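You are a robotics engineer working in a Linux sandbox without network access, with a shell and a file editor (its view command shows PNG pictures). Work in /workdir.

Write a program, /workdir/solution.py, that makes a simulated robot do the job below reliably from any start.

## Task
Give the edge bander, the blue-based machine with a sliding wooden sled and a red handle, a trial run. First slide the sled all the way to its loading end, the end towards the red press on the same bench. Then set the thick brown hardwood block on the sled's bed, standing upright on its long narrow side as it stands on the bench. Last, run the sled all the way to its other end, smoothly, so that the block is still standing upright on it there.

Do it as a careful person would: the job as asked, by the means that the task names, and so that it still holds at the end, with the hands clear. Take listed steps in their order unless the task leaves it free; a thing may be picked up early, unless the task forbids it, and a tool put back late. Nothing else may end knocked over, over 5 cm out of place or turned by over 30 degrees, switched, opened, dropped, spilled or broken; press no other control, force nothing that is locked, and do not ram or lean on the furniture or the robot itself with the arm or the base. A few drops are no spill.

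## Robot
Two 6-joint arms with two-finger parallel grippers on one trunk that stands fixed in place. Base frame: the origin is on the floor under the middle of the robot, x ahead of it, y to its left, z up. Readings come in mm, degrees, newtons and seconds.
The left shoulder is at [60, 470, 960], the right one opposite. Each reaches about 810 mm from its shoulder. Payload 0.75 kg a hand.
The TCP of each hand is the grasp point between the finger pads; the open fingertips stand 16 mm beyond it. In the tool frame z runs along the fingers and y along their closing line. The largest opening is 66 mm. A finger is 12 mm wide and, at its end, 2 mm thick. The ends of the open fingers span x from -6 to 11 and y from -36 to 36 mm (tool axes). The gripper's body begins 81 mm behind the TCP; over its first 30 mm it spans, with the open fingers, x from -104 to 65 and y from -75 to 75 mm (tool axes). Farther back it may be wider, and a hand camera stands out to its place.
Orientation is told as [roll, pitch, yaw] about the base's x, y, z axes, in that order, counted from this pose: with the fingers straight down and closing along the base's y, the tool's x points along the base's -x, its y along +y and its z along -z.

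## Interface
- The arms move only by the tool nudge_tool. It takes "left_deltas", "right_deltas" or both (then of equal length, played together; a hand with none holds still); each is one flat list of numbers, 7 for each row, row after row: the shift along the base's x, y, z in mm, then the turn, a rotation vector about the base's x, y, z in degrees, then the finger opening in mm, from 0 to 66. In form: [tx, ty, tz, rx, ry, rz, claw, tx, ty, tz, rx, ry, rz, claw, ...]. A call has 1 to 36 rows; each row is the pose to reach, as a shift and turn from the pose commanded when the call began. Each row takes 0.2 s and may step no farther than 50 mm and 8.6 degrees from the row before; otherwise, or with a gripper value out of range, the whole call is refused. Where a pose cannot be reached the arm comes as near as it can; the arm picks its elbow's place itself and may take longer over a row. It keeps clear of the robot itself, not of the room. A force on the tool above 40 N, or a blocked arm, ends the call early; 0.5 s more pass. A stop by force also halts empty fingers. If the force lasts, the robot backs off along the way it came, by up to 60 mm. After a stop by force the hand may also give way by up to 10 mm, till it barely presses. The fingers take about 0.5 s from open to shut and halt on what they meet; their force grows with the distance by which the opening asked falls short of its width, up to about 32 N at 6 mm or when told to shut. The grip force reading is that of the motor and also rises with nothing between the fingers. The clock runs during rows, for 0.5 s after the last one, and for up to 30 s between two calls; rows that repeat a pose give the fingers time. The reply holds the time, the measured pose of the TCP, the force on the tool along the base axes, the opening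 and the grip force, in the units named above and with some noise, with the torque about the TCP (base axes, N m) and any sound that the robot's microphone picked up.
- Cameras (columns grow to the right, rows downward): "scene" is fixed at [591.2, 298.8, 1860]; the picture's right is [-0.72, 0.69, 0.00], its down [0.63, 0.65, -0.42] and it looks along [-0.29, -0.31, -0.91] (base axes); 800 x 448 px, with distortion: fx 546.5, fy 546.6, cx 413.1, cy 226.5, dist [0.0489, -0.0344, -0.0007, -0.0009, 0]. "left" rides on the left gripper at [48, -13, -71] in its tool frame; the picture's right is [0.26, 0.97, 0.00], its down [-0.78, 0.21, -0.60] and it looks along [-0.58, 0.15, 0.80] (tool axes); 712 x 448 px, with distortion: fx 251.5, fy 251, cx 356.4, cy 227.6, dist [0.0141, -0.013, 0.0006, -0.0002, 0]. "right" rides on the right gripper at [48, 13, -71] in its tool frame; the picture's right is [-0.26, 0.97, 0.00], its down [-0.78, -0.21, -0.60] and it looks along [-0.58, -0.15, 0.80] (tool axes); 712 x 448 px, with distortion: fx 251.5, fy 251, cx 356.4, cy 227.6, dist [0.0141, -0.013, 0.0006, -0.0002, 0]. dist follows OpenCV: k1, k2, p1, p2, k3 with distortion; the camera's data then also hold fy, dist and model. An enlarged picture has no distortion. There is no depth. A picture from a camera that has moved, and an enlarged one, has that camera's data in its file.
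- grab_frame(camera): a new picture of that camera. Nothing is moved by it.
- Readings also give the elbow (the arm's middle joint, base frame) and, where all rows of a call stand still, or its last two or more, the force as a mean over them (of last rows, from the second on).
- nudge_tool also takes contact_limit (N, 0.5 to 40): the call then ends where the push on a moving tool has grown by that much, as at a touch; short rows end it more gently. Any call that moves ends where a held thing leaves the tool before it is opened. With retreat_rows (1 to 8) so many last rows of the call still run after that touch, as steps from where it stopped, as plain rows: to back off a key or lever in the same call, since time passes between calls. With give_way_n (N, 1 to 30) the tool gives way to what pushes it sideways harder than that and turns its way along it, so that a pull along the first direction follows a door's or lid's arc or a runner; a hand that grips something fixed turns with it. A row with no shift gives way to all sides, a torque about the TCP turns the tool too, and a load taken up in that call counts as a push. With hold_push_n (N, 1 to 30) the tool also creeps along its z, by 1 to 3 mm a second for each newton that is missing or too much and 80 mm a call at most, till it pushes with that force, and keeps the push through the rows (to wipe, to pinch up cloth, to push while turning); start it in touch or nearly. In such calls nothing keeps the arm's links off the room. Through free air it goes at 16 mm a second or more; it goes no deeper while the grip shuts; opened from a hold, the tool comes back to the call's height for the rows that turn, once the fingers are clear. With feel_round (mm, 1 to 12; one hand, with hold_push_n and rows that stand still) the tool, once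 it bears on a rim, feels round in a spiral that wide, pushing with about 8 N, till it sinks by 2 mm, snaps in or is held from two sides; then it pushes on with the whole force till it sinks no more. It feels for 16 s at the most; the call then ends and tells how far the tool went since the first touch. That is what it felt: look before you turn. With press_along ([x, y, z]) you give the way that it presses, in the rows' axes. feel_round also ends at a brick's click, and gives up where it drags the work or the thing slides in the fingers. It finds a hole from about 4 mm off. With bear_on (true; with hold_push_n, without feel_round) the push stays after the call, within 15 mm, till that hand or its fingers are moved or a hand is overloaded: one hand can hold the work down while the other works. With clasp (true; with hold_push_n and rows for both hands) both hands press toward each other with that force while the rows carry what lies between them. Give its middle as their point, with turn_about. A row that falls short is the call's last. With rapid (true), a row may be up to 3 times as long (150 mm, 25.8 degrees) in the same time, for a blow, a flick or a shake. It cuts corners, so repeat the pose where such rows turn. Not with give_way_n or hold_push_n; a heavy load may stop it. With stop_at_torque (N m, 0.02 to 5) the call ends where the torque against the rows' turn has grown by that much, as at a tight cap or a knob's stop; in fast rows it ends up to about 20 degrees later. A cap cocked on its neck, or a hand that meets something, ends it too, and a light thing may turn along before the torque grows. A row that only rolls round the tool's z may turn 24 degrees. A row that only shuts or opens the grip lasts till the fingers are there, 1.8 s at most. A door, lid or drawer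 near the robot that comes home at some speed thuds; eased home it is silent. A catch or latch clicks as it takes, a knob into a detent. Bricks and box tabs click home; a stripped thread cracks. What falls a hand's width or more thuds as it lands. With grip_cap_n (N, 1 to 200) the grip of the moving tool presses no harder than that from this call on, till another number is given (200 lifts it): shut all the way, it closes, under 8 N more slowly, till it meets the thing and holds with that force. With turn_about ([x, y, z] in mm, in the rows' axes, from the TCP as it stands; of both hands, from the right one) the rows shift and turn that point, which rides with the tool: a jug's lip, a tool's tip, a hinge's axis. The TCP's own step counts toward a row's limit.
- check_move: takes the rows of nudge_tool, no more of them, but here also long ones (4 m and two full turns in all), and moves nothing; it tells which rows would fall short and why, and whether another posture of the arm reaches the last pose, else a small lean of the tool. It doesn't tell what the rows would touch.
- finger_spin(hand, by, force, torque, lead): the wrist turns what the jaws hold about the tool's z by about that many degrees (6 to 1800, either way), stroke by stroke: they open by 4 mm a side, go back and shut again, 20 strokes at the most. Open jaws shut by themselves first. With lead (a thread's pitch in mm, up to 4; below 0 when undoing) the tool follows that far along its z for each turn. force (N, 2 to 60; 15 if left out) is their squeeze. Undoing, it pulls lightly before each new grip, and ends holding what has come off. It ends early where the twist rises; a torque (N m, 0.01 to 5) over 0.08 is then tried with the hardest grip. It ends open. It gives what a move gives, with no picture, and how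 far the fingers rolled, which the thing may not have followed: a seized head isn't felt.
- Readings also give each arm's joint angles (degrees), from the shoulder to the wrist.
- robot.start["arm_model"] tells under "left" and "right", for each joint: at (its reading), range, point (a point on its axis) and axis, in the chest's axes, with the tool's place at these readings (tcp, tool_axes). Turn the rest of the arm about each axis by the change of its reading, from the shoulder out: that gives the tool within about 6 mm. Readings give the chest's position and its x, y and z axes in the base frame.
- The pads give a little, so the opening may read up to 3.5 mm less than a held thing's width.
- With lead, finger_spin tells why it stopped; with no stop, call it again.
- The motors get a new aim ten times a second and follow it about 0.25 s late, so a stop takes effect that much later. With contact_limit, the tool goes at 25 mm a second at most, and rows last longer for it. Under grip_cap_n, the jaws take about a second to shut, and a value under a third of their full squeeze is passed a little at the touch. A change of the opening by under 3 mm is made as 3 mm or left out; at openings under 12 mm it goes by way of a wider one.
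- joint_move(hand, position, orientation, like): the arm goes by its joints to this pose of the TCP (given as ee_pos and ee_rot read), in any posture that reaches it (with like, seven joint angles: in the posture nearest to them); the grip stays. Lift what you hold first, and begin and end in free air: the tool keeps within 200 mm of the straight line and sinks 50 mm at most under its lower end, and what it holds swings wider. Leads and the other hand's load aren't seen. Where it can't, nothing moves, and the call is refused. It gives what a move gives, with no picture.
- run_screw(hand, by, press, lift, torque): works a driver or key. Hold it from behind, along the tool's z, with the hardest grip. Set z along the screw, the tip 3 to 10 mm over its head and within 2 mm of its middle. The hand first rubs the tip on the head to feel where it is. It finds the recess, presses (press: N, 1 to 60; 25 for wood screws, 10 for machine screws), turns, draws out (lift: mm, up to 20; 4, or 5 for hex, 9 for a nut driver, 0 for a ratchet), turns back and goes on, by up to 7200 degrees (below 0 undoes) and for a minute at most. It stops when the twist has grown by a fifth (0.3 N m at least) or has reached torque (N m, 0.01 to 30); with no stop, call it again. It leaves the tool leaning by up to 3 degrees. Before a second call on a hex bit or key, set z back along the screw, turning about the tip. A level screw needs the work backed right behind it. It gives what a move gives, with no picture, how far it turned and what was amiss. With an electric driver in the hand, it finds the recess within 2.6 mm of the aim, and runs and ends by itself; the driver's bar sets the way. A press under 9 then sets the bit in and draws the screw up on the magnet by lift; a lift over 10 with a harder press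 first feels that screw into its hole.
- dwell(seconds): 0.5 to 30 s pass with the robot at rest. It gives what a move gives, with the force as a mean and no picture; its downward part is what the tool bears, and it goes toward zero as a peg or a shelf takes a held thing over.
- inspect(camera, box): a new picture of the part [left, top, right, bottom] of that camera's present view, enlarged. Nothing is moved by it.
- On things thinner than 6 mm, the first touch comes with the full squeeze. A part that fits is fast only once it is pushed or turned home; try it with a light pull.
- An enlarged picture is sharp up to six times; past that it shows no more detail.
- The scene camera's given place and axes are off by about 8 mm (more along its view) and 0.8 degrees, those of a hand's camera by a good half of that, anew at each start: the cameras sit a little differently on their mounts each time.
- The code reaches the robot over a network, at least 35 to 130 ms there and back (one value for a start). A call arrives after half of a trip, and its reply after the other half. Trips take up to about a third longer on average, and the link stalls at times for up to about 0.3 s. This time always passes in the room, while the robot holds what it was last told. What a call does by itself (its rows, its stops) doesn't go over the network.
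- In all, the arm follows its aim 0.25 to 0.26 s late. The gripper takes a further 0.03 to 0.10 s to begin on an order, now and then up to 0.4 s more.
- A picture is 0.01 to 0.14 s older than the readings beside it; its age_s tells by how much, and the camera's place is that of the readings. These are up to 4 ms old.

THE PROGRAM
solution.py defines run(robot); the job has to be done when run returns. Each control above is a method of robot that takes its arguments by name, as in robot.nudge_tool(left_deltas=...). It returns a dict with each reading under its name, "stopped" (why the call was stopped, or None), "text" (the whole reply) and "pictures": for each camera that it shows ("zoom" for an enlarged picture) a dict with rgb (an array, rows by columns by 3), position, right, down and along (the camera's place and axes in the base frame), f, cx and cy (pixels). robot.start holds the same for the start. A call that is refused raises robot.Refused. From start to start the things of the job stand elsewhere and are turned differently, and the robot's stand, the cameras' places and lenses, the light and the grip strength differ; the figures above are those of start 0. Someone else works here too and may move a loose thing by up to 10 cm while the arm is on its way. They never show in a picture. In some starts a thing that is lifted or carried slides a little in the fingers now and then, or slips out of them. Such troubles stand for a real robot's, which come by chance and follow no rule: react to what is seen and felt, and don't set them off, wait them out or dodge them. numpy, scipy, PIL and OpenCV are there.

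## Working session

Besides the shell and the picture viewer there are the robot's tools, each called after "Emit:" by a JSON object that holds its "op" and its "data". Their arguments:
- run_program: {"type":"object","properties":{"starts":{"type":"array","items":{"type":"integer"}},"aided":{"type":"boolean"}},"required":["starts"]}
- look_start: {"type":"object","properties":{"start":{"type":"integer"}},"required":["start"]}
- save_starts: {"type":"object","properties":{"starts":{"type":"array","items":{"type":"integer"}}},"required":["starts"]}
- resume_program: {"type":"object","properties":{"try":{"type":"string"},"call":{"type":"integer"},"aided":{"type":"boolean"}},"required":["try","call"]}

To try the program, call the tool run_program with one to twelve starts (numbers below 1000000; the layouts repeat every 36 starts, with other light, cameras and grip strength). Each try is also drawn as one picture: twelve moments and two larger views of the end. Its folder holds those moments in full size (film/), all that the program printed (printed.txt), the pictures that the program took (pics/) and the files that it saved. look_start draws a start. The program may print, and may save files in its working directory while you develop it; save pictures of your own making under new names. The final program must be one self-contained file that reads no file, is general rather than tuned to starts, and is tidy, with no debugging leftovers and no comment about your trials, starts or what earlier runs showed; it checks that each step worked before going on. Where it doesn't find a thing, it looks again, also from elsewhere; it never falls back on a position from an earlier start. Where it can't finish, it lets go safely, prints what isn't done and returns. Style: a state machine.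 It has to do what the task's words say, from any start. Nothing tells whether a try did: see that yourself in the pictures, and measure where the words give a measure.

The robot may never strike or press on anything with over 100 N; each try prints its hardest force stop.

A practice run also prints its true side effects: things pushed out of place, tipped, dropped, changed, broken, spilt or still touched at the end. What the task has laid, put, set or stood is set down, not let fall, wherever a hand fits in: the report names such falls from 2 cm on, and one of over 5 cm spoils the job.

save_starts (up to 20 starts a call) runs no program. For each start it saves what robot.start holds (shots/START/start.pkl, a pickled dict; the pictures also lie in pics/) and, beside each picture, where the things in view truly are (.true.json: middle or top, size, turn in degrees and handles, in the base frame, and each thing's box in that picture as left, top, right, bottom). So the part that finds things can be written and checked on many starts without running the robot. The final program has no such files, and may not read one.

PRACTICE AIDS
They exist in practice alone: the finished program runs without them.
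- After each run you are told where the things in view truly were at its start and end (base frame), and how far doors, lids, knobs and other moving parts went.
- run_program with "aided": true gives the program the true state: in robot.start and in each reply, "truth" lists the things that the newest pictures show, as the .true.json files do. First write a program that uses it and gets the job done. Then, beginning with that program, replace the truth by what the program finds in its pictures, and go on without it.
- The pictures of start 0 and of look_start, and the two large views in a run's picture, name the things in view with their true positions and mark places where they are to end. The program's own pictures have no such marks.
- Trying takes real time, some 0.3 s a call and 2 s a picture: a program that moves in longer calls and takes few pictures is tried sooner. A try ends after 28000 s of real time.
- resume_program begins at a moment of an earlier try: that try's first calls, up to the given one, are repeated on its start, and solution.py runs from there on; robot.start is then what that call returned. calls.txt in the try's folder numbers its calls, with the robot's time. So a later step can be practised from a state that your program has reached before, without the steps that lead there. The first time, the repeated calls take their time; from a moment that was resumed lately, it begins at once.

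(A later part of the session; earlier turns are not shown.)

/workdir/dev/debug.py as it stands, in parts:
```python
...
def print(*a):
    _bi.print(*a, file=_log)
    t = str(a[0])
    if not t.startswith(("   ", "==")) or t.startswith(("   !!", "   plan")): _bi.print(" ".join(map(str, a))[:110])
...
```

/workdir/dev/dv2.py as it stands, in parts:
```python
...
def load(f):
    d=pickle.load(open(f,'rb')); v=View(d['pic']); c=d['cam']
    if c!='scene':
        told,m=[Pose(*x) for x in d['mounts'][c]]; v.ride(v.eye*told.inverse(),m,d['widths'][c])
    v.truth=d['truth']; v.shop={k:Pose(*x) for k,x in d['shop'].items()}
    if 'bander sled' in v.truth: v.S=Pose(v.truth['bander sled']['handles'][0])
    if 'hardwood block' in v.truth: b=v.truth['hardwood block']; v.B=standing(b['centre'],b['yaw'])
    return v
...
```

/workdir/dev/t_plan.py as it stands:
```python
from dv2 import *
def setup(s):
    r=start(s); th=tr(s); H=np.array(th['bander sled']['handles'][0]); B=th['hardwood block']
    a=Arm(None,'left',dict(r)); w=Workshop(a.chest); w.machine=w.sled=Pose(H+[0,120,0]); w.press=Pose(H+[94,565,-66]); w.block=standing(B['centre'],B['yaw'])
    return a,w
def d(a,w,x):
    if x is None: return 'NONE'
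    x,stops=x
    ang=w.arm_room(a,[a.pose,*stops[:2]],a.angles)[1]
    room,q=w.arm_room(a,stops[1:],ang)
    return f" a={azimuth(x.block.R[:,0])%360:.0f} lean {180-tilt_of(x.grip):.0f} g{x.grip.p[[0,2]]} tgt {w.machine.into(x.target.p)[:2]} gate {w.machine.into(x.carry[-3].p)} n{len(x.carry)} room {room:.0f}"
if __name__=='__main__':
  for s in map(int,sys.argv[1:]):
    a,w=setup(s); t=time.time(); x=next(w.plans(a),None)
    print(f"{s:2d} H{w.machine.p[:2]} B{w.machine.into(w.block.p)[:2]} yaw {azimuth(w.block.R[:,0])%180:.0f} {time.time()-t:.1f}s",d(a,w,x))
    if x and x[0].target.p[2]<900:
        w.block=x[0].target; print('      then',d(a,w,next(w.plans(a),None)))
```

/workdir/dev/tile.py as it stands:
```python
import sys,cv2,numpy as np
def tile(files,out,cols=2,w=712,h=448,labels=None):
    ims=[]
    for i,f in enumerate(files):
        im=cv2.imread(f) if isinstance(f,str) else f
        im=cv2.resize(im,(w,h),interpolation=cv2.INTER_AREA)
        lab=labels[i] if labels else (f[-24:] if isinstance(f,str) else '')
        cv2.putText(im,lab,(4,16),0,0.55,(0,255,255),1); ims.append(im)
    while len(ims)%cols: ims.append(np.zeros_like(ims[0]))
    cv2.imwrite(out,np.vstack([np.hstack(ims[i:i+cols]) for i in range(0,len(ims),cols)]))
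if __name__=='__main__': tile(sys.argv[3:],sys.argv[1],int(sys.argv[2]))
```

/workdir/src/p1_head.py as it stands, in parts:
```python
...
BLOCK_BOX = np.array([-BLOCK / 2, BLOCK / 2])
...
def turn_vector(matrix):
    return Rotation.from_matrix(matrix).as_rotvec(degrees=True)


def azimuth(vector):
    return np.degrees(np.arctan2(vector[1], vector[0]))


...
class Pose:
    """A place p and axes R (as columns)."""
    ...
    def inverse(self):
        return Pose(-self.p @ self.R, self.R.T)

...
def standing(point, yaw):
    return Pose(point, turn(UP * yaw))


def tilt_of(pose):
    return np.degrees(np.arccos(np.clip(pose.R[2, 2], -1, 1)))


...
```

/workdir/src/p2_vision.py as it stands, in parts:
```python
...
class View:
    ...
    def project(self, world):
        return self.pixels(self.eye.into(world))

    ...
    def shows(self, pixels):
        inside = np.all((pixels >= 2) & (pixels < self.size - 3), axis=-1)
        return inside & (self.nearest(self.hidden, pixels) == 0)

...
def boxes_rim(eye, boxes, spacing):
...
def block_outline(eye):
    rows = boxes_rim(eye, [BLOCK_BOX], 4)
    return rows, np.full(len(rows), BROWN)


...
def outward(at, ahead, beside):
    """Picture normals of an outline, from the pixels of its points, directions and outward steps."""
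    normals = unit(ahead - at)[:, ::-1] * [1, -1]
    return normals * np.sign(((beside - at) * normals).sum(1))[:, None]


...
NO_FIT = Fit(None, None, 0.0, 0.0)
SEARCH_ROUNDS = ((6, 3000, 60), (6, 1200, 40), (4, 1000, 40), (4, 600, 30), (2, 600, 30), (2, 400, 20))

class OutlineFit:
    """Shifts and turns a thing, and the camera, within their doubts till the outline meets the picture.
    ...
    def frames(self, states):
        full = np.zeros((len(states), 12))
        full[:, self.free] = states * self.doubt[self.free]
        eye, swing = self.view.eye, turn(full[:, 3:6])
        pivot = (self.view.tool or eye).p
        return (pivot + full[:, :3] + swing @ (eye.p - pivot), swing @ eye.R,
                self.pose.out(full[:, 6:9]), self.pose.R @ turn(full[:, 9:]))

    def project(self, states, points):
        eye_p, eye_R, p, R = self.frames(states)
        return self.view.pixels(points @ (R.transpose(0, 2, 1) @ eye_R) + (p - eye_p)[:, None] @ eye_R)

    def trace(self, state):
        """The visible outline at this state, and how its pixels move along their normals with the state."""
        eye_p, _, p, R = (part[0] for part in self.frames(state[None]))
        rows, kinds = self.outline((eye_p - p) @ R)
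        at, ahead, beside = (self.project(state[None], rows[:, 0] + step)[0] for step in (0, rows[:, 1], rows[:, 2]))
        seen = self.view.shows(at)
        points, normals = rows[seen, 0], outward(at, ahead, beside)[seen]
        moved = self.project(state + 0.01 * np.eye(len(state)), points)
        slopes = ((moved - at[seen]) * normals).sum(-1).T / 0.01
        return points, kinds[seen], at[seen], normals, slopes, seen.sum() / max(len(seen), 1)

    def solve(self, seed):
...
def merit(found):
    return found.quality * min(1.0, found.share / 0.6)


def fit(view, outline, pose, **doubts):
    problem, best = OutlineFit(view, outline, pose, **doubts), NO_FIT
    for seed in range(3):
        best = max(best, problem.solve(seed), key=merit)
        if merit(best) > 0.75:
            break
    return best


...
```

```bash
cd /workdir/dev && export OMP_NUM_THREADS=1 && python3 t_plan.py $(seq 0 35) | cut -c1-150; ls ../runs/010_start135/ | tr '\n' ' '
```

```text
 0 H[392.  40.] B[-77. 307.] yaw 91 2.7s  a=91 lean 40 g[15.  18.5] tgt [106.  10.] gate [ 20. 290.  10.] n6 room 28
 1 H[392. -10.] B[-72. 396.] yaw 96 2.6s  a=96 lean 50 g[15.  18.5] tgt [106.  10.] gate [ 20. 290.  10.] n6 room 29
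 2 H[392. -60.] B[ 55. 278.] yaw 4 1.0s  a=184 lean 55 g[15.  18.5] tgt [106.  18.] gate [106.   18.   86.5] n5 room 29
 3 H[342. -60.] B[-31. 228.] yaw 97 1.9s  a=97 lean 50 g[15.  18.5] tgt [106.  10.] gate [106.   10.   86.5] n5 room 29
 4 H[392. -60.] B[-43. 294.] yaw 100 2.0s  a=100 lean 55 g[15.  18.5] tgt [106.  18.] gate [ 20. 290.  10.] n6 room 29
 5 H[392. -10.] B[-41. 270.] yaw 81 2.3s  a=81 lean 55 g[15.  18.5] tgt [106.  10.] gate [ 20. 290.  10.] n5 room 30
 6 H[442. -10.] B[ 16. 290.] yaw 92 2.8s  a=92 lean 0 g[15.  18.5] tgt [-15. 285.] gate [ 16.  290.   10.5] n5 room 43
      then  a=90 lean 60 g[15.  18.5] tgt [106.  18.] gate [ 20.  290.   10.5] n6 room 26
 7 H[392. -10.] B[-67. 186.] yaw 83 2.2s  a=83 lean 55 g[15.  18.5] tgt [106.  10.] gate [106.   10.   86.5] n5 room 29
 8 H[392. -60.] B[ 87. 287.] yaw 69 3.1s  a=69 lean 0 g[15.  18.5] tgt [-15. 285.] gate [-15.  285.   10.5] n5 room 43
      then  a=90 lean 55 g[15.  18.5] tgt [106.  18.] gate [ 20.  290.   10.5] n6 room 29
 9 H[442. -10.] B[-31. 226.] yaw 72 1.8s  a=72 lean 60 g[15.  18.5] tgt [106.  18.] gate [106.   18.   86.5] n5 room 25
10 H[392. -10.] B[-20. 250.] yaw 84 2.4s  a=84 lean 55 g[15.  18.5] tgt [106.  10.] gate [106.   10.   86.5] n5 room 29
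11 H[442. -10.] B[ 53. 237.] yaw 24 1.4s  a=204 lean 0 g[15.  28.5] tgt [-15. 285.] gate [-15.  285.   10.5] n5 room 25
      then  a=90 lean 60 g[15.  18.5] tgt [106.  18.] gate [ 20.  290.   10.5] n6 room 26
12 H[392. -10.] B[-67. 361.] yaw 79 3.3s  a=79 lean 50 g[15.  18.5] tgt [106.  10.] gate [ 20. 290.  10.] n5 room 29
13 H[442. -10.] B[-29. 288.] yaw 70 2.4s  a=70 lean 50 g[15.  18.5] tgt [106.  18.] gate [ 20. 290.  10.] n5 room 29
14 H[442. -60.] B[-37. 211.] yaw 50 0.6s  a=50 lean 60 g[15.  18.5] tgt [106.  18.] gate [106.   18.   86.5] n5 room 26
15 H[342. -60.] B[ 83. 343.] yaw 65 2.6s  a=245 lean 50 g[15.  18.5] tgt [106.  10.] gate [ 20. 290.  10.] n5 room 29
16 H[392.  40.] B[-39. 347.] yaw 76 2.9s  a=76 lean 40 g[15.  18.5] tgt [106.  10.] gate [ 20. 290.  10.] n6 room 28
17 H[392.  40.] B[ 20. 358.] yaw 86 2.8s  a=266 lean 40 g[15.  18.5] tgt [106.  10.] gate [ 20. 290.  10.] n5 room 28
18 H[392. -60.] B[ 44. 306.] yaw 84 1.9s  a=264 lean 45 g[15.  18.5] tgt [106.  18.] gate [ 20. 290.  10.] n5 room 24
19 H[442. -60.] B[ 14. 440.] yaw 105 0.7s  a=285 lean 60 g[15.  18.5] tgt [106.  18.] gate [106.   18.   86.5] n5 room 26
20 H[342. -60.] B[  3. 364.] yaw 126 2.7s  a=126 lean 50 g[15.  18.5] tgt [106.  10.] gate [ 20. 290.  10.] n6 room 29
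21 H[442. -10.] B[-16. 367.] yaw 121 2.0s  a=121 lean 60 g[15.  18.5] tgt [106.  18.] gate [ 20. 290.  10.] n5 room 25
22 H[392. -10.] B[  4. 322.] yaw 109 2.4s  a=109 lean 55 g[15.  18.5] tgt [106.  10.] gate [ 20. 290.  10.] n6 room 29
23 H[442. -10.] B[ 84. 337.] yaw 170 0.9s  a=170 lean 60 g[15.  18.5] tgt [106.  18.] gate [106.   18.   86.5] n5 room 25
24 H[392. -10.] B[123. 288.] yaw 58 1.4s  a=238 lean 40 g[15.  18.5] tgt [106.  18.] gate [123. 288.  10.] n6 room 27
25 H[ 392. -110.] B[ 21. 415.] yaw 102 2.2s  a=282 lean 24 g[15.  18.5] tgt [-15. 285.] gate [-15.  285.   10.5] n5 room 35
      then  a=90 lean 60 g[15.  18.5] tgt [106.  18.] gate [ 20.  290.   10.5] n6 room 26
26 H[442. -60.] B[ 65. 350.] yaw 119 0.8s  a=119 lean 0 g[15.  28.5] tgt [-15. 285.] gate [-15.  285.   10.5] n5 room 20
      then  a=90 lean 60 g[15.  18.5] tgt [106.  18.] gate [ 20.  290.   10.5] n6 room 26
27 H[442. -60.] B[ 42. 243.] yaw 177 0.3s  a=177 lean 60 g[15.  18.5] tgt [106.  18.] gate [106.   18.   86.5] n5 room 25
28 H[392.  40.] B[ 31. 259.] yaw 151 2.2s  a=151 lean 40 g[15.  18.5] tgt [106.  10.] gate [ 20. 290.  10.] n5 room 28
29 H[392. -10.] B[-29. 407.] yaw 26 2.5s  a=206 lean 55 g[15.  18.5] tgt [106.  10.] gate [106.   10.   86.5] n5 room 30
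30 H[342. -60.] B[ 98. 276.] yaw 138 0.9s  a=138 lean 50 g[15.  18.5] tgt [106.  10.] gate [ 20. 290.  10.] n5 room 28
31 H[392.  40.] B[ 54. 258.] yaw 166 1.0s  a=166 lean 40 g[15.  18.5] tgt [106.  10.] gate [ 20. 290.  10.] n5 room 28
32 H[342. -60.] B[  9. 344.] yaw 34 2.4s  a=214 lean 50 g[15.  18.5] tgt [106.  10.] gate [ 20. 290.  10.] n5 room 29
33 H[392. -60.] B[-37. 282.] yaw 155 1.2s  a=155 lean 55 g[15.  18.5] tgt [106.  18.] gate [106.   18.   86.5] n5 room 29
34 H[392. -60.] B[ 13. 266.] yaw 32 1.9s  a=32 lean 55 g[15.  18.5] tgt [106.  18.] gate [106.   18.   86.5] n5 room 29
35 H[392. -10.] B[-27. 337.] yaw 63 2.5s  a=63 lean 40 g[15.  18.5] tgt [106.  18.] gate [ 20. 290.  10.] n6 room 28
calls.txt f01scene_foot.jpg f01scene_sled.jpg f02right_sled.jpg f03left_control.jpg f04right_sled.jpg f05right_sled.jpg f06scene_sled.jpg f07scene_block.jpg f08left_block.jpg f09left_block.jpg f10left_block.jpg f11scene_block.jpg f12left_block.jpg f13left_block.jpg f14left_block.jpg f15scene_block.jpg f16left_block.jpg f17left_block.jpg f18left_block.jpg f19left_block.jpg f20scene_block.jpg f21left_block.jpg f22left_block.jpg f23left_block.jpg f24left_block.jpg f25scene_block.jpg f26left_block.jpg f27left_block.jpg f28left_block.jpg f29left_block.jpg f30scene_block.jpg f31left_block.jpg f32left_block.jpg f33left_block.jpg f34left_block.jpg f35scene_block.jpg f36left_block.jpg f37left_block.jpg f38left_block.jpg f39left_block.jpg f40scene_block.jpg f41left_block.jpg f42left_block.jpg f43left_block.jpg f44left_block.jpg film film.png log.txt pics printed.txt solution.py v01scene.pkl v02right.pkl v03left.pkl v04right.pkl v05right.pkl v06scene.pkl v07scene.pkl v08left.pkl v09left.pkl v10left.pkl v11scene.pkl v12left.pkl v13left.pkl v14left.pkl v15scene.pkl v16left.pkl v17left.pkl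 v18left.pkl v19left.pkl v20scene.pkl v21left.pkl v22left.pkl v23left.pkl v24left.pkl v25scene.pkl v26left.pkl v27left.pkl v28left.pkl v29left.pkl v30scene.pkl v31left.pkl v32left.pkl v33left.pkl v34left.pkl v35scene.pkl v36left.pkl v37left.pkl v38left.pkl v39left.pkl v40scene.pkl v41left.pkl v42left.pkl v43left.pkl v44left.pkl 
```

```bash
cd /workdir/dev && python3 tile.py t.png 2 ../runs/010_start135/f09left_block.jpg ../runs/010_start135/pics/$(ls ../runs/010_start135/pics | grep left.png | sed -n 4p) ../runs/010_start129/f08left_block.jpg ../runs/010_start129/f09left_block.jpg ../runs/010_start129/f12left_block.jpg ../runs/010_start136/f09left_block.jpg; grep -n "fit block\|plan\|== \|pic " ../runs/010_start129/log.txt | sed -n 14,50p | cut -c1-200
```

```text
39:== FIND_BLOCK t=38.4
40:   pic 07scene TRUE block [426.0, 357.0, 892.0] yaw -59.0 tilt 0 sled [442.0, -10.0, 916.0] s=0.0
41:   fit block [find_block] q=0.52 sh=1.00 p=[419.  342.4 891. ] yaw=136.2 tilt=0.0 d=[-0.7 -0.   0.3] eye=[0. 0. 0.]
42:   fit block [find_block] q=0.35 sh=1.00 p=[880.1 312.3 890.7] yaw=89.6 tilt=0.0 d=[-1.4  1.2  0. ] eye=[0. 0. 0.]
43:   fit block [find_block] q=0.34 sh=1.00 p=[880.2 312.  890.7] yaw=89.6 tilt=0.0 d=[-1.6  1.2 -0. ] eye=[0. 0. 0.]
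45:   pic 08left TRUE block [426.0, 357.0, 892.0] yaw -59.0 tilt 0 sled [442.0, -10.0, 916.0] s=0.0
46:   fit block [find_block] q=1.00 sh=0.95 p=[428.7 356.  888.8] yaw=120.0 tilt=0.0 d=[-15.2 -16.2  -1.9] eye=[-3.6  3.2 -0. ]
47:   fit block [find_block] q=1.00 sh=0.95 p=[428.7 356.  888.8] yaw=120.0 tilt=0.0 d=[-15.1 -16.5  -1.9] eye=[-3.6  3.2 -0. ]
48:   fit block [find_block] q=1.00 sh=0.95 p=[428.8 355.8 888.8] yaw=120.1 tilt=0.0 d=[-15.3 -10.8  -1.9] eye=[-3.6  3.2 -0. ]
49:== APPROACH_BLOCK t=44.4
50:   plan a=120 lean 60 tgt [106.   18.   36.5] gate [ 20.  290.    8.6] g[15.  18.5]
52:   pic 09left TRUE block [426.0, 357.0, 892.0] yaw -59.0 tilt 0 sled [442.0, -10.0, 916.0] s=0.0
53:   fit block [see_block] q=0.70 sh=0.83 p=[409.9 344.8 891.9] yaw=120.2 tilt=0.0 d=[-18.9 -11.3   3.1] eye=[-6.9  9.6 -0. ]
54:== APPROACH_BLOCK t=52.7
55:   plan a=120 lean 60 tgt [106.   18.   36.5] gate [ 20.  290.    8.6] g[15.  18.5]
57:   pic 10left TRUE block [426.0, 357.0, 892.0] yaw -59.0 tilt 0 sled [442.0, -10.0, 916.0] s=0.0
58:   fit block [see_block] q=1.00 sh=0.83 p=[426.6 357.6 886. ] yaw=120.0 tilt=0.0 d=[16.8 12.8 -2.8] eye=[-4.7  0.3 -0. ]
59:== APPROACH_BLOCK t=57.9
60:   plan a=120 lean 60 tgt [106.   18.   36.5] gate [ 20.  290.    8.6] g[15.  18.5]
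62:   pic 11left TRUE block [426.0, 357.0, 892.0] yaw -59.0 tilt 0 sled [442.0, -10.0, 916.0] s=0.0
63:   fit block [see_block] q=0.65 sh=0.90 p=[409.  345.2 891.9] yaw=120.2 tilt=0.0 d=[-17.6 -12.4   3.1] eye=[-6.6 10.  -0. ]
64:   fit block [find_block] q=1.00 sh=0.68 p=[430.5 357.3 889.3] yaw=120.3 tilt=0.0 d=[-1.2 -3.1 -1.4] eye=[-4.9 -1.9  0. ]
65:   fit block [find_block] q=1.00 sh=0.68 p=[430.2 356.8 889.3] yaw=120.2 tilt=0.0 d=[-1.8  2.2 -1.3] eye=[-5.  -1.7  0. ]
66:   fit block [find_block] q=1.00 sh=0.68 p=[430.2 357.6 889. ] yaw=120.2 tilt=0.0 d=[ 4.4 -9.  -1.7] eye=[-4.8 -1.7  0. ]
67:== ALIGN_FINGERS t=63.0
69:   pic 12left TRUE block [426.0, 357.0, 892.0] yaw -59.0 tilt 0 sled [442.0, -10.0, 916.0] s=0.0
70:   fit block [see_block] q=0.99 sh=0.54 p=[414.1 344.6 879.5] yaw=117.8 tilt=0.0 d=[-16.4 -12.7  -9.3] eye=[-3.6 -1.   0. ]
72:   pic 13left TRUE block [426.0, 357.0, 892.0] yaw -59.0 tilt 0 sled [442.0, -10.0, 916.0] s=0.0
73:   fit block [see_block] q=0.79 sh=0.67 p=[413.  347.7 880.3] yaw=117.6 tilt=0.0 d=[-1.1  3.1  0.8] eye=[-3.3 -1.2  0. ]
76:== GRIP_BLOCK t=77.2
78:== CARRY_BLOCK t=78.7
84:== LINE_UP_BLOCK t=92.1
85:   pic 14right TRUE block [560.0, 15.0, 1023.0] yaw -82.0 tilt 1 sled [442.0, -10.0, 916.0] s=0.0
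87:   fit block [see_load] q=0.79 sh=0.84 p=[ 565.9    7.8 1018.6] yaw=98.9 tilt=0.9 d=[12.1  1.4 11.5] eye=[0. 0. 0.]
89:== SET_BLOCK t=94.6
90:   pic 15right TRUE block [547.0, 5.0, 1005.0] yaw -83.0 tilt 1 sled [442.0, -10.0, 916.0] s=0.0
92:   fit block [see_load] q=0.77 sh=0.87 p=[ 553.    -1.9 1000.6] yaw=98.9 tilt=2.9 d=[ 0.6 -0.5 -0. ] eye=[0. 0. 0.]
```

View /workdir/dev/t.png

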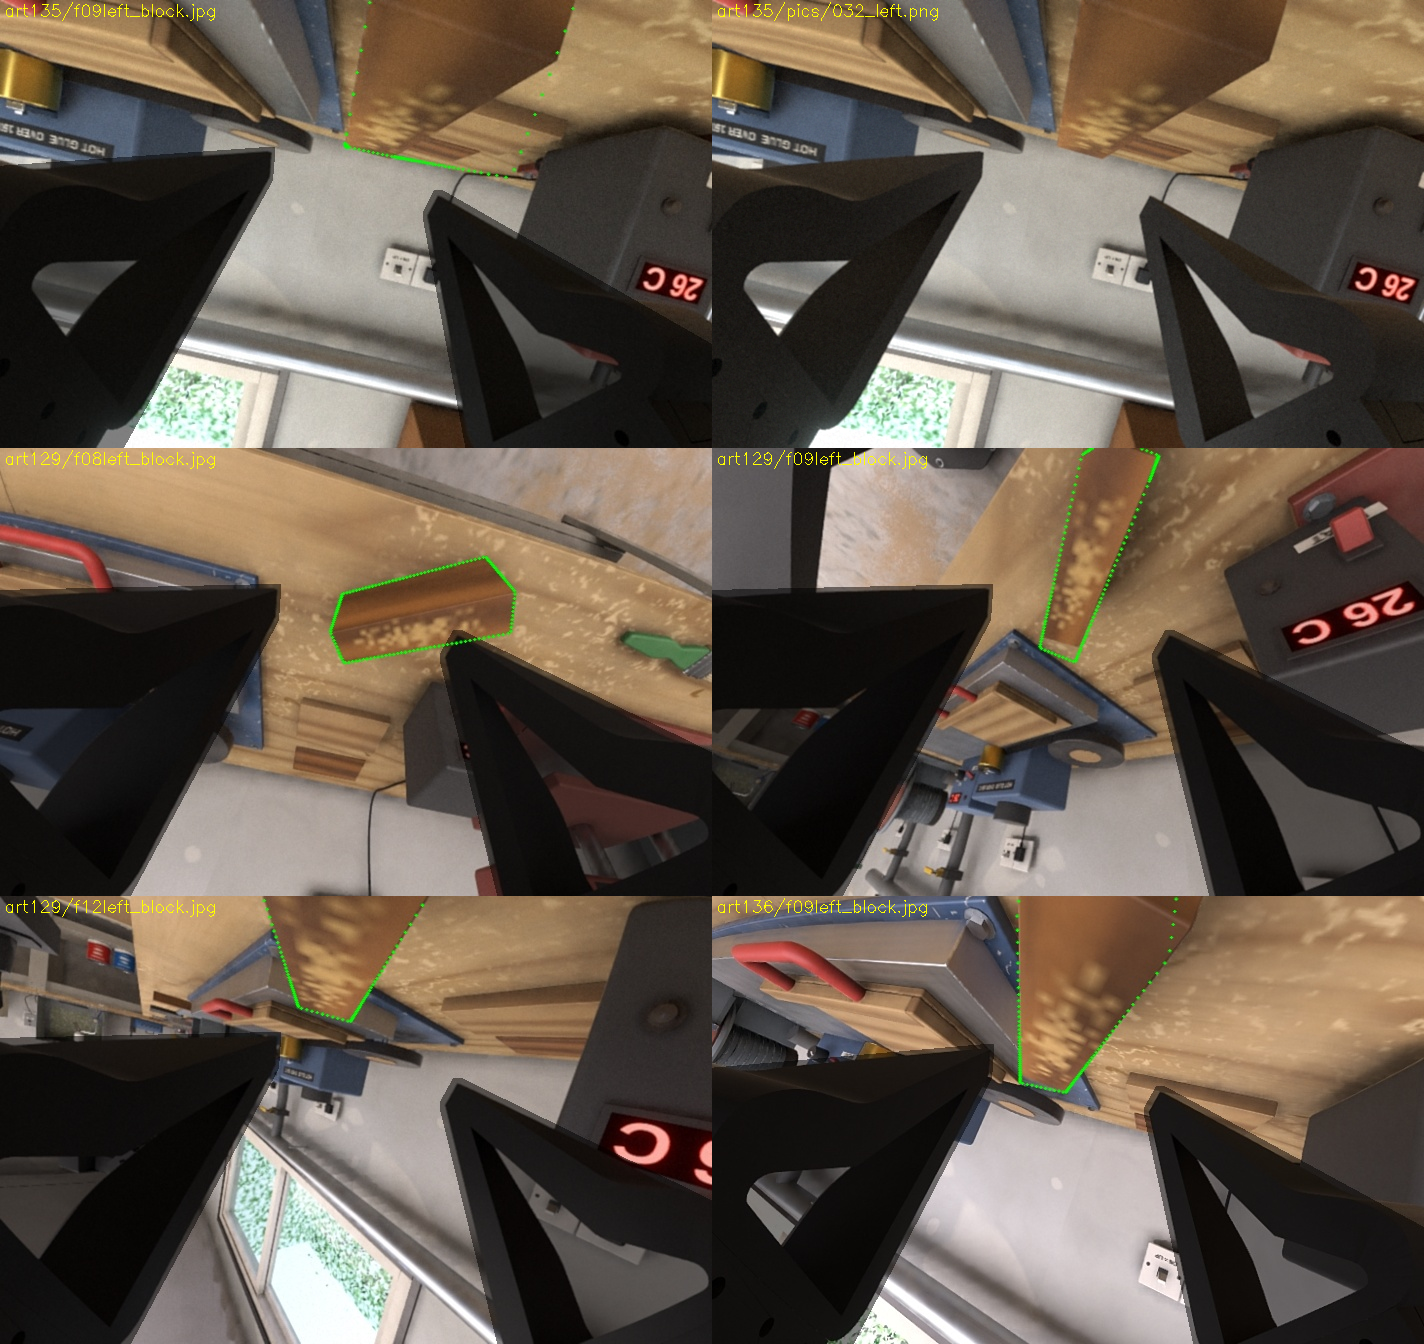

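```bash
cd /workdir/dev && cat > t_low.py <<'E'
# robustness of the block fit in the left camera's looks
from dv2 import *
import re
def looks(pat):
    for d in sorted(glob.glob(f'../runs/{pat}')):
        st=None
        for l in open(d+'/log.txt'):
            if l.startswith('=='): st=l.split()[1]
            m=re.match(r'   pic (\d+left)',l)
            if m and st in('APPROACH_BLOCK','ALIGN_FINGERS'): yield d,m[1],st
def refs():
    out={}
    if os.path.exists('refs.pkl'): out=pickle.load(open('refs.pkl','rb'))
    for d,n,st in looks('01*'):
        k=f'{d}/v{n}.pkl'
        if k in out or ('135' in d and int(n[:2])>19): continue
        v=load(k); B=standing([*v.B.p[:2],892.5],azimuth(v.B.R[:,0]))
        P=OutlineFit(v,block_outline,B,eye_shift=7,eye_turn=2.5)
        fs=[P.solve(s) for s in range(8)]
        fs=[f for f in fs if f.pose and np.linalg.norm(turn_vector(f.eye.R@v.eye.R.T))<8.5]
        if not fs: print(k,'none'); continue
        f=max(fs,key=lambda f:f.quality)
        tool=f.eye*(v.tool.inverse()*v.eye).inverse()
        out[k]=(st,f.eye.p,f.eye.R,f.quality)
        print(k[8:],st[:4],f'q{f.quality:.2f} sh{f.share:.2f} lean {180-tilt_of(v.tool):.0f} tcp err',tool.p-v.tool.p,'turn',turn_vector(f.eye.R@v.eye.R.T),flush=True)
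    pickle.dump(out,open('refs.pkl','wb')); return out
if __name__=='__main__': refs()
E
export OMP_NUM_THREADS=1; time python3 t_low.py
```

```text
010_start108/v09left.pkl APPR q0.99 sh0.99 lean 15 tcp err [-0.1  4.1 -0.6] turn [ 1.5  0.8 -0.6]
010_start108/v10left.pkl ALIG q1.00 sh0.63 lean 45 tcp err [-5.9 -1.9 -1.6] turn [ 1.8  0.5 -1.9]
010_start108/v11left.pkl ALIG q1.00 sh0.63 lean 46 tcp err [-6.5 -1.9 -1.9] turn [ 1.8  0.  -1.9]
010_start123/v08left.pkl APPR q0.90 sh0.82 lean 16 tcp err [ 0.2 -4.6  0.7] turn [ 0.7 -1.3 -2. ]
010_start123/v09left.pkl ALIG q0.83 sh0.67 lean 44 tcp err [ 0.2 -5.3  2.7] turn [-0.5  0.  -2.2]
010_start124/v08left.pkl APPR q0.95 sh1.00 lean 15 tcp err [-1.8  5.   1.4] turn [ 1.  -0.3  0.7]
010_start124/v09left.pkl ALIG q0.80 sh0.65 lean 39 tcp err [-3.6  2.6 -1.3] turn [ 1.4  0.3 -0.4]
010_start124/v10left.pkl ALIG q0.87 sh0.63 lean 41 tcp err [-4.1  2.6 -1.4] turn [ 1.4 -0.1 -0.4]
010_start125/v09left.pkl APPR q0.94 sh0.96 lean 16 tcp err [ 1.  -4.6  2.5] turn [ 1.1 -0.4 -1.5]
010_start125/v10left.pkl ALIG q0.85 sh0.72 lean 40 tcp err [ 0.6 -3.8  2.9] turn [-0.2 -0.2 -1.5]
010_start125/v13left.pkl APPR q0.98 sh0.94 lean 15 tcp err [-2.4 -0.9  3.5] turn [ 0.8 -1.7 -1.9]
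010_start125/v14left.pkl ALIG q0.91 sh0.71 lean 40 tcp err [-1.5 -3.1  4.5] turn [ 0.9 -0.9 -2.2]
010_start126/v08left.pkl APPR q0.99 sh0.61 lean 16 tcp err [2.7 2.5 0.9] turn [ 3.9 -0.9 -1.6]
010_start126/v09left.pkl ALIG q0.92 sh0.58 lean 44 tcp err [ 4.4 -1.4  9.5] turn [ 2.7 -0.6 -1.3]
010_start126/v10left.pkl ALIG q0.96 sh0.65 lean 43 tcp err [ 4.4 -2.2  9.5] turn [ 2.9 -0.8 -1.5]
010_start128/v08left.pkl APPR q1.00 sh0.89 lean 15 tcp err [-2.7 -0.8  3.7] turn [-2.  -1.4  0.9]
010_start128/v09left.pkl ALIG q0.97 sh0.64 lean 51 tcp err [0.8 3.8 4.9] turn [-0.5 -0.1  1.7]
../runs/010_start129/v09left.pkl none
010_start129/v10left.pkl APPR q1.00 sh0.83 lean 15 tcp err [-1.3 -1.8  6.8] turn [-4.5  0.2  1. ]
010_start129/v11left.pkl APPR q1.00 sh0.67 lean 15 tcp err [-3.8 -0.8  4. ] turn [-4.8 -1.3  0.8]
010_start129/v12left.pkl ALIG q0.99 sh0.54 lean 60 tcp err [ 9.1 11.1 13.2] turn [-3.3 -1.4  3.2]
010_start129/v13left.pkl ALIG q0.80 sh0.67 lean 56 tcp err [10.4  7.7 12. ] turn [-2.9 -2.   3.3]
010_start130/v08left.pkl APPR q0.96 sh1.00 lean 15 tcp err [-1.1  4.7 -0.4] turn [-0.3  2.3  1.6]
010_start130/v09left.pkl ALIG q0.92 sh0.64 lean 50 tcp err [-2.4 -4.3  2.2] turn [ 0.5  0.8 -0. ]
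010_start132/v08left.pkl APPR q0.93 sh0.73 lean 16 tcp err [ 1.  -2.4  3.3] turn [ 1.9 -0.2 -3. ]
010_start132/v09left.pkl ALIG q0.96 sh0.65 lean 39 tcp err [ 0.4 -1.4  6.2] turn [-0.5 -0.5 -3.1]
010_start135/v08left.pkl APPR q1.00 sh0.85 lean 15 tcp err [-0.2 -1.   3.6] turn [ 1.8 -1.7  2.1]
010_start135/v09left.pkl ALIG q0.62 sh0.73 lean 60 tcp err [-7.  -9.  -6.9] turn [-0.7 -8.   0.6]
010_start135/v10left.pkl ALIG q0.82 sh0.64 lean 48 tcp err [ 1.1 -5.8  6.2] turn [ 0.2 -1.3  0.9]
010_start135/v12left.pkl APPR q0.99 sh0.87 lean 15 tcp err [-0.4 -1.3  3.7] turn [ 1.8 -1.7  2.2]
010_start135/v13left.pkl ALIG q0.65 sh0.64 lean 60 tcp err [ 4.6 -7.7  3.9] turn [ 1.5 -3.2 -1.4]
010_start135/v14left.pkl ALIG q0.88 sh0.63 lean 51 tcp err [ 1.5 -6.3  6.9] turn [ 0.1 -1.2  0.8]
010_start135/v16left.pkl APPR q0.99 sh0.87 lean 15 tcp err [-0.2 -0.9  3.6] turn [ 1.6 -1.6  2.2]
010_start135/v17left.pkl ALIG q0.81 sh0.67 lean 60 tcp err [-5.3 -4.8  3.5] turn [-0.2 -3.7 -1.9]
010_start135/v18left.pkl ALIG q0.63 sh0.73 lean 56 tcp err [-4.8 -7.6 -6.5] turn [-0.7 -8.1  0.3]
010_start135/v19left.pkl ALIG q0.77 sh0.65 lean 51 tcp err [-7.7 -4.2  4.2] turn [ 0.  -3.3 -0.6]
../runs/010_start136/v08left.pkl none
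010_start136/v09left.pkl ALIG q0.88 sh0.63 lean 45 tcp err [1.3 4.3 8.9] turn [-0.8 -1.5  7.8]
010_start136/v10left.pkl ALIG q0.85 sh0.65 lean 44 tcp err [3.7 3.6 7.3] turn [-0.5 -1.1  8.2]
010_start136/v11left.pkl ALIG q0.84 sh0.68 lean 43 tcp err [2.4 4.7 6.4] turn [-0.6 -1.2  8.2]
010_start137/v08left.pkl APPR q0.96 sh0.93 lean 15 tcp err [-2.   4.4 -2.1] turn [0.7 3.3 2.3]
010_start137/v09left.pkl ALIG q0.82 sh0.61 lean 55 tcp err [ 2.7 13.4  4.9] turn [0.4 0.  5.3]
010_start137/v10left.pkl ALIG q0.99 sh0.68 lean 56 tcp err [ 9.6 16.6  5.1] turn [0.2 0.2 5.1]
real	0m37.946s
user	0m36.673s
sys	0m1.220s
```

```bash
cd /workdir && cp -r src src_010 && python3 - <<'E'
import re
p='src/p2_vision.py'; s=open(p).read()
s=s.replace('''        """The visible outline at this state, and how its pixels move along their normals with the state."""
        eye_p, _, p, R = (part[0] for part in self.frames(state[None]))
        rows, kinds = self.outline((eye_p - p) @ R)
        at, ahead, beside = (self.project(state[None], rows[:, 0] + step)[0] for step in (0, rows[:, 1], rows[:, 2]))
        seen = self.view.shows(at)
        points, normals = rows[seen, 0], outward(at, ahead, beside)[seen]
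        moved = self.project(state + 0.01 * np.eye(len(state)), points)
        slopes = ((moved - at[seen]) * normals).sum(-1).T / 0.01
        return points, kinds[seen], at[seen], normals, slopes, seen.sum() / max(len(seen), 1)
''','''        """The visible outline at this state, evenly spaced in the picture, and how the state moves it."""
        eye_p, _, p, R = (part[0] for part in self.frames(state[None]))
        rows, kinds = self.outline((eye_p - p) @ R)
        at, ahead, beside = (self.project(state[None], rows[:, 0] + step)[0] for step in (0, rows[:, 1], rows[:, 2]))
        seen = self.view.shows(at)
        lengths, count = np.linalg.norm(ahead - at, axis=1) * seen, min(seen.sum(), 120)
        some = np.searchsorted(np.cumsum(lengths), (np.arange(count) + 0.5) * lengths.sum() / max(count, 1))
        points, normals = rows[some, 0], outward(at, ahead, beside)[some]
        moved = self.project(state + 0.01 * np.eye(len(state)), points)
        slopes = ((moved - at[some]) * normals).sum(-1).T / 0.01
        return points, kinds[some], at[some], normals, slopes, seen.sum() / max(len(seen), 1)
''')
s=s.replace("rows = boxes_rim(eye, [BLOCK_BOX], 4)","rows = boxes_rim(eye, [BLOCK_BOX], 2.5)")
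open(p,'w').write(s)
E
cd dev && sed -i 's/eye_shift=7,eye_turn=2.5/eye_shift=7,eye_turn=(2.5,2.5,3.5)/; s/<8.5\]/<10]/' t_low.py && rm refs.pkl && export OMP_NUM_THREADS=1 && time python3 t_low.py
```

```text
010_start108/v09left.pkl APPR q0.97 sh0.99 lean 15 tcp err [ 0.5  4.7 -1. ] turn [ 1.3  1.  -0.7]
010_start108/v10left.pkl ALIG q0.94 sh0.64 lean 45 tcp err [-5.9 -0.3 -1.5] turn [ 1.7  0.6 -1.9]
010_start108/v11left.pkl ALIG q1.00 sh0.63 lean 46 tcp err [-6.5 -1.9 -1.9] turn [ 1.7  0.1 -1.9]
010_start123/v08left.pkl APPR q0.93 sh0.82 lean 16 tcp err [ 0.4 -4.2  0.9] turn [ 0.5 -1.2 -2. ]
010_start123/v09left.pkl ALIG q0.91 sh0.67 lean 44 tcp err [ 0.2 -5.3  2.7] turn [-0.4  0.  -2.2]
010_start124/v08left.pkl APPR q0.96 sh1.00 lean 15 tcp err [-1.6  4.9  1.3] turn [ 1.  -0.2  0.8]
010_start124/v09left.pkl ALIG q0.88 sh0.64 lean 39 tcp err [-3.4  2.5 -1.3] turn [ 1.6  0.6 -0.3]
010_start124/v10left.pkl ALIG q0.92 sh0.63 lean 41 tcp err [-4.2  2.5 -1.5] turn [ 1.5 -0.3 -0.4]
010_start125/v09left.pkl APPR q0.90 sh0.96 lean 16 tcp err [ 0.7 -4.7  2.1] turn [ 1.2 -0.5 -1.5]
010_start125/v10left.pkl ALIG q0.95 sh0.72 lean 40 tcp err [ 0.6 -3.7  2.9] turn [-0.2 -0.2 -1.5]
010_start125/v13left.pkl APPR q0.97 sh0.94 lean 15 tcp err [-2.4  0.2  2.4] turn [ 0.4 -1.8 -1.9]
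010_start125/v14left.pkl ALIG q0.92 sh0.71 lean 40 tcp err [-1.5 -3.3  4.4] turn [ 1.1 -1.  -2.3]
010_start126/v08left.pkl APPR q1.00 sh0.61 lean 16 tcp err [2.8 3.  0.8] turn [ 3.8 -0.9 -1.5]
010_start126/v09left.pkl ALIG q0.94 sh0.59 lean 44 tcp err [ 4.4 -1.5  9.5] turn [ 2.7 -0.6 -1.3]
010_start126/v10left.pkl ALIG q0.97 sh0.65 lean 43 tcp err [ 4.3 -2.2  9.5] turn [ 2.9 -0.8 -1.5]
010_start128/v08left.pkl APPR q1.00 sh0.89 lean 15 tcp err [-2.4  0.3  3. ] turn [-2.4 -1.3  0.8]
010_start128/v09left.pkl ALIG q0.98 sh0.64 lean 51 tcp err [0.7 3.8 4.8] turn [-0.5 -0.2  1.7]
010_start129/v09left.pkl APPR q1.00 sh0.65 lean 15 tcp err [-3.3 -0.4  3.3] turn [-5.  -1.3  0.6]
010_start129/v10left.pkl APPR q1.00 sh0.83 lean 15 tcp err [-1.2 -2.1  6.9] turn [-4.4  0.3  1. ]
010_start129/v11left.pkl APPR q1.00 sh0.68 lean 15 tcp err [-3.9 -0.5  3.5] turn [-5.  -1.4  0.7]
010_start129/v12left.pkl ALIG q0.98 sh0.54 lean 60 tcp err [ 9.6 11.  13.1] turn [-3.5 -1.   3.2]
010_start129/v13left.pkl ALIG q0.86 sh0.67 lean 56 tcp err [10.8  8.1 12.3] turn [-3.4 -1.2  3.4]
010_start130/v08left.pkl APPR q0.97 sh1.00 lean 15 tcp err [-1.7  3.6 -0.6] turn [-0.   1.8  1.5]
010_start130/v09left.pkl ALIG q0.92 sh0.64 lean 50 tcp err [-2.2 -3.9  2.4] turn [ 0.   1.1 -0.3]
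010_start132/v08left.pkl APPR q0.98 sh0.73 lean 16 tcp err [ 0.3 -2.   3.1] turn [ 1.7 -0.5 -3. ]
010_start132/v09left.pkl ALIG q0.96 sh0.64 lean 39 tcp err [ 0.9 -2.1  6. ] turn [ 0.2  0.1 -3. ]
010_start135/v08left.pkl APPR q1.00 sh0.85 lean 15 tcp err [-0.6 -0.4  3.2] turn [ 1.6 -1.8  2. ]
010_start135/v09left.pkl ALIG q0.87 sh0.65 lean 60 tcp err [ 0.5 -8.4  7.5] turn [-0.5 -1.5  0.3]
010_start135/v10left.pkl ALIG q0.88 sh0.64 lean 48 tcp err [ 1.1 -6.   6.2] turn [ 0.5 -1.3  0.9]
010_start135/v12left.pkl APPR q0.99 sh0.87 lean 15 tcp err [-0.9 -0.7  3.2] turn [ 1.6 -1.9  2.1]
010_start135/v13left.pkl ALIG q0.86 sh0.64 lean 60 tcp err [ 0.7 -8.5  7.6] turn [-0.5 -1.5  0.3]
010_start135/v14left.pkl ALIG q0.89 sh0.63 lean 51 tcp err [ 1.4 -6.3  6.8] turn [ 0.1 -1.2  0.9]
010_start135/v16left.pkl APPR q0.99 sh0.87 lean 15 tcp err [-0.4 -0.5  3.2] turn [ 1.5 -1.7  2.1]
010_start135/v17left.pkl ALIG q0.85 sh0.64 lean 60 tcp err [ 0.7 -8.7  7.5] turn [-0.2 -1.6  0.2]
010_start135/v18left.pkl ALIG q0.88 sh0.65 lean 56 tcp err [ 1.1 -7.4  7. ] turn [-0.4 -1.6  0.4]
010_start135/v19left.pkl ALIG q0.82 sh0.63 lean 51 tcp err [-2.8 -6.3  6.7] turn [ 0.2 -1.6  0.8]
010_start136/v08left.pkl APPR q0.93 sh1.00 lean 14 tcp err [-4.1 -4.6  3.1] turn [-5.6  2.7  7. ]
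010_start136/v09left.pkl ALIG q0.86 sh0.63 lean 45 tcp err [1.9 4.4 8.8] turn [-1.2 -1.4  7.7]
010_start136/v10left.pkl ALIG q0.78 sh0.65 lean 44 tcp err [2.8 4.3 7.4] turn [-0.7 -0.9  8.2]
010_start136/v11left.pkl ALIG q0.78 sh0.67 lean 43 tcp err [4.1 4.4 6.8] turn [-1.5 -0.7  8.2]
010_start137/v08left.pkl APPR q0.97 sh0.92 lean 15 tcp err [-2.2  4.5 -2.1] turn [0.7 3.2 2.3]
010_start137/v09left.pkl ALIG q0.77 sh0.64 lean 55 tcp err [-0.4 11.9  5.1] turn [ 0.5 -0.3  5.3]
010_start137/v10left.pkl ALIG q0.97 sh0.67 lean 56 tcp err [ 9.7 16.5  5.1] turn [0.3 0.2 5. ]
real	0m47.207s
user	0m45.550s
sys	0m1.565s
```

```bash
cd /workdir/dev && cat > t_low2.py <<'E'
from t_low import *
R=pickle.load(open('refs.pkl','rb')); rng=np.random.default_rng(int(sys.argv[1])); part=int(sys.argv[2])
tot=Counter()
for k,(st,p,Rm,q) in list(R.items())[part::2]:
    v=load(k); B=standing([*v.B.p[:2],892.5],azimuth(v.B.R[:,0]))
    rel=Pose(p,Rm).inverse()*B      # block in camera
    if (v.eye*rel).R[:,0]@v.tool.R[:,0]<0: rel=rel*standing([0,0,0],180); B=B*standing([0,0,0],180)
    o=''
    for i in range(6):
        ex=standing(B.p+rng.normal(0,[7,7,3]),azimuth(B.R[:,0])+rng.normal(0,2.5))
        f=fit(v,block_outline,ex,eye_turn=(3,3,0),shift=(10,10,5),spin=(0,0,4))
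        if f.pose is None: o+=' none'; continue
        e=(rel.inverse()*(f.eye.inverse()*f.pose)); d=e.out([15,0,18])-[15,0,18]
        ok=abs(d[1])<4 and abs(d[0])<12 and abs(d[2])<7
        acc=merit(f)>.68
        tot[ok,acc]+=1
        o+=f' {"" if ok else "BAD"}{merit(f):.2f}'+('' if ok else str(np.rint(d)))
    print(k[12:],st[:4],o,flush=True)
print(tot)
E
export OMP_NUM_THREADS=1; (python3 t_low2.py 0 0 > a.txt & python3 t_low2.py 1 1 > b.txt; wait); cat a.txt b.txt
```

```text
start108/v09left.pkl APPR  0.97 0.97 0.97 0.97 0.97 0.98
start108/v11left.pkl ALIG  1.00 1.00 0.93 0.93 1.00 1.00
start123/v09left.pkl ALIG  0.91 0.91 0.91 0.91 0.91 0.91
start124/v09left.pkl ALIG  0.87 0.87 BAD0.70[-16.   3.   2.] 0.81 0.87 BAD0.69[-17.   3.   2.]
start125/v09left.pkl APPR  0.88 0.96 0.90 0.86 0.96 0.93
start125/v13left.pkl APPR  0.98 0.97 0.97 0.98 0.98 0.97
start126/v08left.pkl APPR  1.00 BAD0.78[-20.   1.   3.] 1.00 1.00 1.00 1.00
start126/v10left.pkl ALIG  BAD0.36[-5.  4.  7.] BAD0.42[0. 4. 7.] 0.54 0.97 0.44 0.97
start128/v09left.pkl ALIG  0.99 0.98 0.97 0.86 0.99 0.97
start129/v10left.pkl APPR  1.00 1.00 1.00 1.00 1.00 1.00
start129/v12left.pkl ALIG  BAD0.38[  5. -10.  17.] BAD0.49[-13.  -2.   4.] BAD0.51[-15.  -3.   4.] BAD0.40[-3. -8. 15.] BAD0.76[-21.   1.  -1.] BAD0.76[-23.   1.  -2.]
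start130/v08left.pkl APPR  0.97 0.97 0.97 0.97 0.97 0.97
start132/v08left.pkl APPR  0.95 0.97 0.94 0.97 0.95 0.95
start135/v08left.pkl APPR  1.00 1.00 1.00 1.00 1.00 1.00
start135/v10left.pkl ALIG  BAD0.61[-14.   0.   1.] 0.88 0.88 BAD0.58[-16.   0.   0.] 0.88 0.88
start135/v13left.pkl ALIG  BAD0.31[ 7. -2. 16.] 0.85 0.85 0.85 BAD0.42[-2. -2. 11.] 0.71
start135/v16left.pkl APPR  0.99 0.99 0.99 0.99 0.99 0.99
start135/v18left.pkl ALIG  0.75 0.76 BAD0.23[ 6.  5. 22.] BAD0.31[ 3.  3. 14.] BAD0.45[-28.   1.   9.] BAD0.28[-1.  3. 22.]
start136/v08left.pkl APPR  0.94 0.93 0.94 0.93 0.97 0.94
start136/v10left.pkl ALIG  0.83 0.94 0.82 0.86 0.82 0.83
start137/v08left.pkl APPR  0.97 0.97 0.97 0.97 0.97 0.97
start137/v10left.pkl ALIG  BAD0.57[-23.   3.   1.] BAD0.57[-31.   3.   1.] 0.99 BAD0.57[-36.   3.   0.] 0.99 BAD0.63[ 0.  0. 14.]
Counter({(np.True_, np.True_): 107, (np.False_, np.False_): 18, (np.False_, np.True_): 5, (np.True_, np.False_): 2})
start108/v10left.pkl ALIG  1.00 0.93 0.94 0.85 0.93 0.94
start123/v08left.pkl APPR  0.93 0.93 0.93 0.93 0.93 0.93
start124/v08left.pkl APPR  0.97 0.96 0.97 0.97 0.96 0.93
start124/v10left.pkl ALIG  BAD0.74[-13.   2.   1.] BAD0.74[-17.   2.   2.] 0.93 0.93 BAD0.74[-14.   2.   2.] BAD0.74[-15.   2.   2.]
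start125/v10left.pkl ALIG  0.95 0.95 0.95 0.95 0.95 0.95
start125/v14left.pkl ALIG  0.93 0.93 0.93 0.93 0.93 0.93
start126/v09left.pkl ALIG  0.92 0.92 0.92 0.92 0.92 0.92
start128/v08left.pkl APPR  1.00 1.00 1.00 1.00 1.00 1.00
start129/v09left.pkl APPR  BAD0.75[-18.   0.   2.] 1.00 0.99 1.00 1.00 1.00
start129/v11left.pkl APPR  1.00 1.00 1.00 1.00 BAD0.70[-13.   0.   4.] 1.00
start129/v13left.pkl ALIG  0.76 0.72 0.87 BAD0.38[-2.  6.  4.] 0.87 0.87
start130/v09left.pkl ALIG  BAD0.40[-17.   3.   3.] BAD0.47[-15.   3.   3.] 0.93 0.82 0.47 0.87
start132/v09left.pkl ALIG  0.93 0.93 0.94 0.93 0.94 0.95
start135/v09left.pkl ALIG  0.83 0.82 0.87 0.87 BAD0.51[ 1.  1. 20.] BAD0.35[13. 10. 18.]
start135/v12left.pkl APPR  1.00 0.99 0.99 0.99 0.99 0.99
start135/v14left.pkl ALIG  BAD0.64[-14.   0.   0.] 0.70 0.70 0.89 0.87 0.90
start135/v17left.pkl ALIG  0.78 BAD0.49[-0. -1. 12.] 0.85 0.85 0.77 0.78
start135/v19left.pkl ALIG  0.80 0.90 0.79 0.82 0.80 0.68
start136/v09left.pkl ALIG  BAD0.74[-15.   1.   0.] BAD0.75[-16.   1.   0.] 0.76 BAD0.75[-16.   1.   0.] 0.77 BAD0.75[-14.   1.   0.]
start136/v11left.pkl ALIG  0.90 0.65 0.95 0.95 0.96 0.95
start137/v09left.pkl ALIG  BAD0.67[-12.   0.  -1.] BAD0.49[-41.   4.   3.] 0.81 BAD0.48[-3.  6.  7.] 0.78 0.79
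Counter({(np.True_, np.True_): 104, (np.False_, np.True_): 10, (np.False_, np.False_): 10, (np.True_, np.False_): 2})
```

```bash
cd /workdir && python3 - <<'E'
p='src/p2_vision.py'; s=open(p).read()
s=s.replace("SEARCH_ROUNDS = ((6, 3000, 60), (6, 1200, 40),","SEARCH_ROUNDS = ((10, 3000, 100), (6, 2000, 60), (6, 1200, 40),")
s=s.replace('''    for seed in range(3):
        best = max(best, problem.solve(seed), key=merit)
        if merit(best) > 0.75:''','''    for seed in range(6):
        best = max(best, problem.solve(seed), key=merit)
        if merit(best) > 0.95 - 0.05 * seed:''')
open(p,'w').write(s)
E
cd dev; export OMP_NUM_THREADS=1; time (python3 t_low2.py 0 0 > a.txt & python3 t_low2.py 1 1 > b.txt; wait); cat a.txt b.txt | grep "BAD\|Counter"
```

```text
start124/v09left.pkl ALIG  0.87 0.82 BAD0.71[-16.   3.   3.] 0.78 0.76 BAD0.68[-16.   3.   2.]
start126/v08left.pkl APPR  1.00 BAD0.78[-20.   1.   2.] 1.00 1.00 1.00 1.00
start126/v10left.pkl ALIG  BAD0.34[-17.   4.   7.] BAD0.44[2. 5. 8.] 0.97 0.97 0.47 0.97
start129/v12left.pkl ALIG  BAD0.38[-6. -8. 14.] BAD0.70[-30.   1.  -2.] BAD0.68[-31.   1.  -2.] BAD0.69[-29.   1.  -2.] 0.89 0.89
start135/v10left.pkl ALIG  0.89 0.88 0.89 BAD0.60[-17.   0.   0.] 0.88 0.88
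start135/v13left.pkl ALIG  BAD0.43[-1. -1. 11.] 0.85 0.85 0.85 BAD0.42[-2. -2. 11.] 0.86
start135/v18left.pkl ALIG  0.77 0.88 BAD0.37[ 6.  5. 21.] BAD0.39[ 6.  5. 21.] BAD0.34[ 6.  5. 21.] BAD0.30[ 0.  4. 22.]
start137/v10left.pkl ALIG  BAD0.57[-18.   3.   2.] 0.99 0.98 0.98 0.99 BAD0.63[ 0.  0. 14.]
Counter({(np.True_, np.True_): 113, (np.False_, np.False_): 12, (np.False_, np.True_): 6, (np.True_, np.False_): 1})
start124/v10left.pkl ALIG  0.83 BAD0.74[-17.   2.   2.] 0.92 0.83 0.82 0.92
start129/v09left.pkl APPR  BAD0.76[-17.   0.   2.] 1.00 0.99 1.00 1.00 0.72
start129/v11left.pkl APPR  1.00 1.00 1.00 0.72 BAD0.70[-13.  -0.   3.] 1.00
start130/v09left.pkl ALIG  0.57 BAD0.46[-16.   3.   3.] 0.93 0.86 BAD0.43[-13.   3.   3.] 0.90
start135/v09left.pkl ALIG  0.88 0.82 0.88 0.87 BAD0.60[-0. -1. 15.] BAD0.39[10.  7. 17.]
start135/v14left.pkl ALIG  0.72 BAD0.65[-13.   0.   0.] 0.72 0.89 0.89 0.89
start135/v17left.pkl ALIG  0.85 BAD0.46[-0. -1. 12.] 0.85 0.85 0.78 0.85
start136/v09left.pkl ALIG  0.78 BAD0.73[-14.   1.   0.] BAD0.75[-14.   1.   0.] 0.79 0.78 BAD0.73[-15.   1.   0.]
start137/v09left.pkl ALIG  0.78 BAD0.51[-41.   4.   3.] 0.72 0.45 0.78 0.79
Counter({(np.True_, np.True_): 111, (np.False_, np.False_): 7, (np.False_, np.True_): 6, (np.True_, np.False_): 2})
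real	1m4.891s
user	2m2.076s
sys	0m4.707s
```

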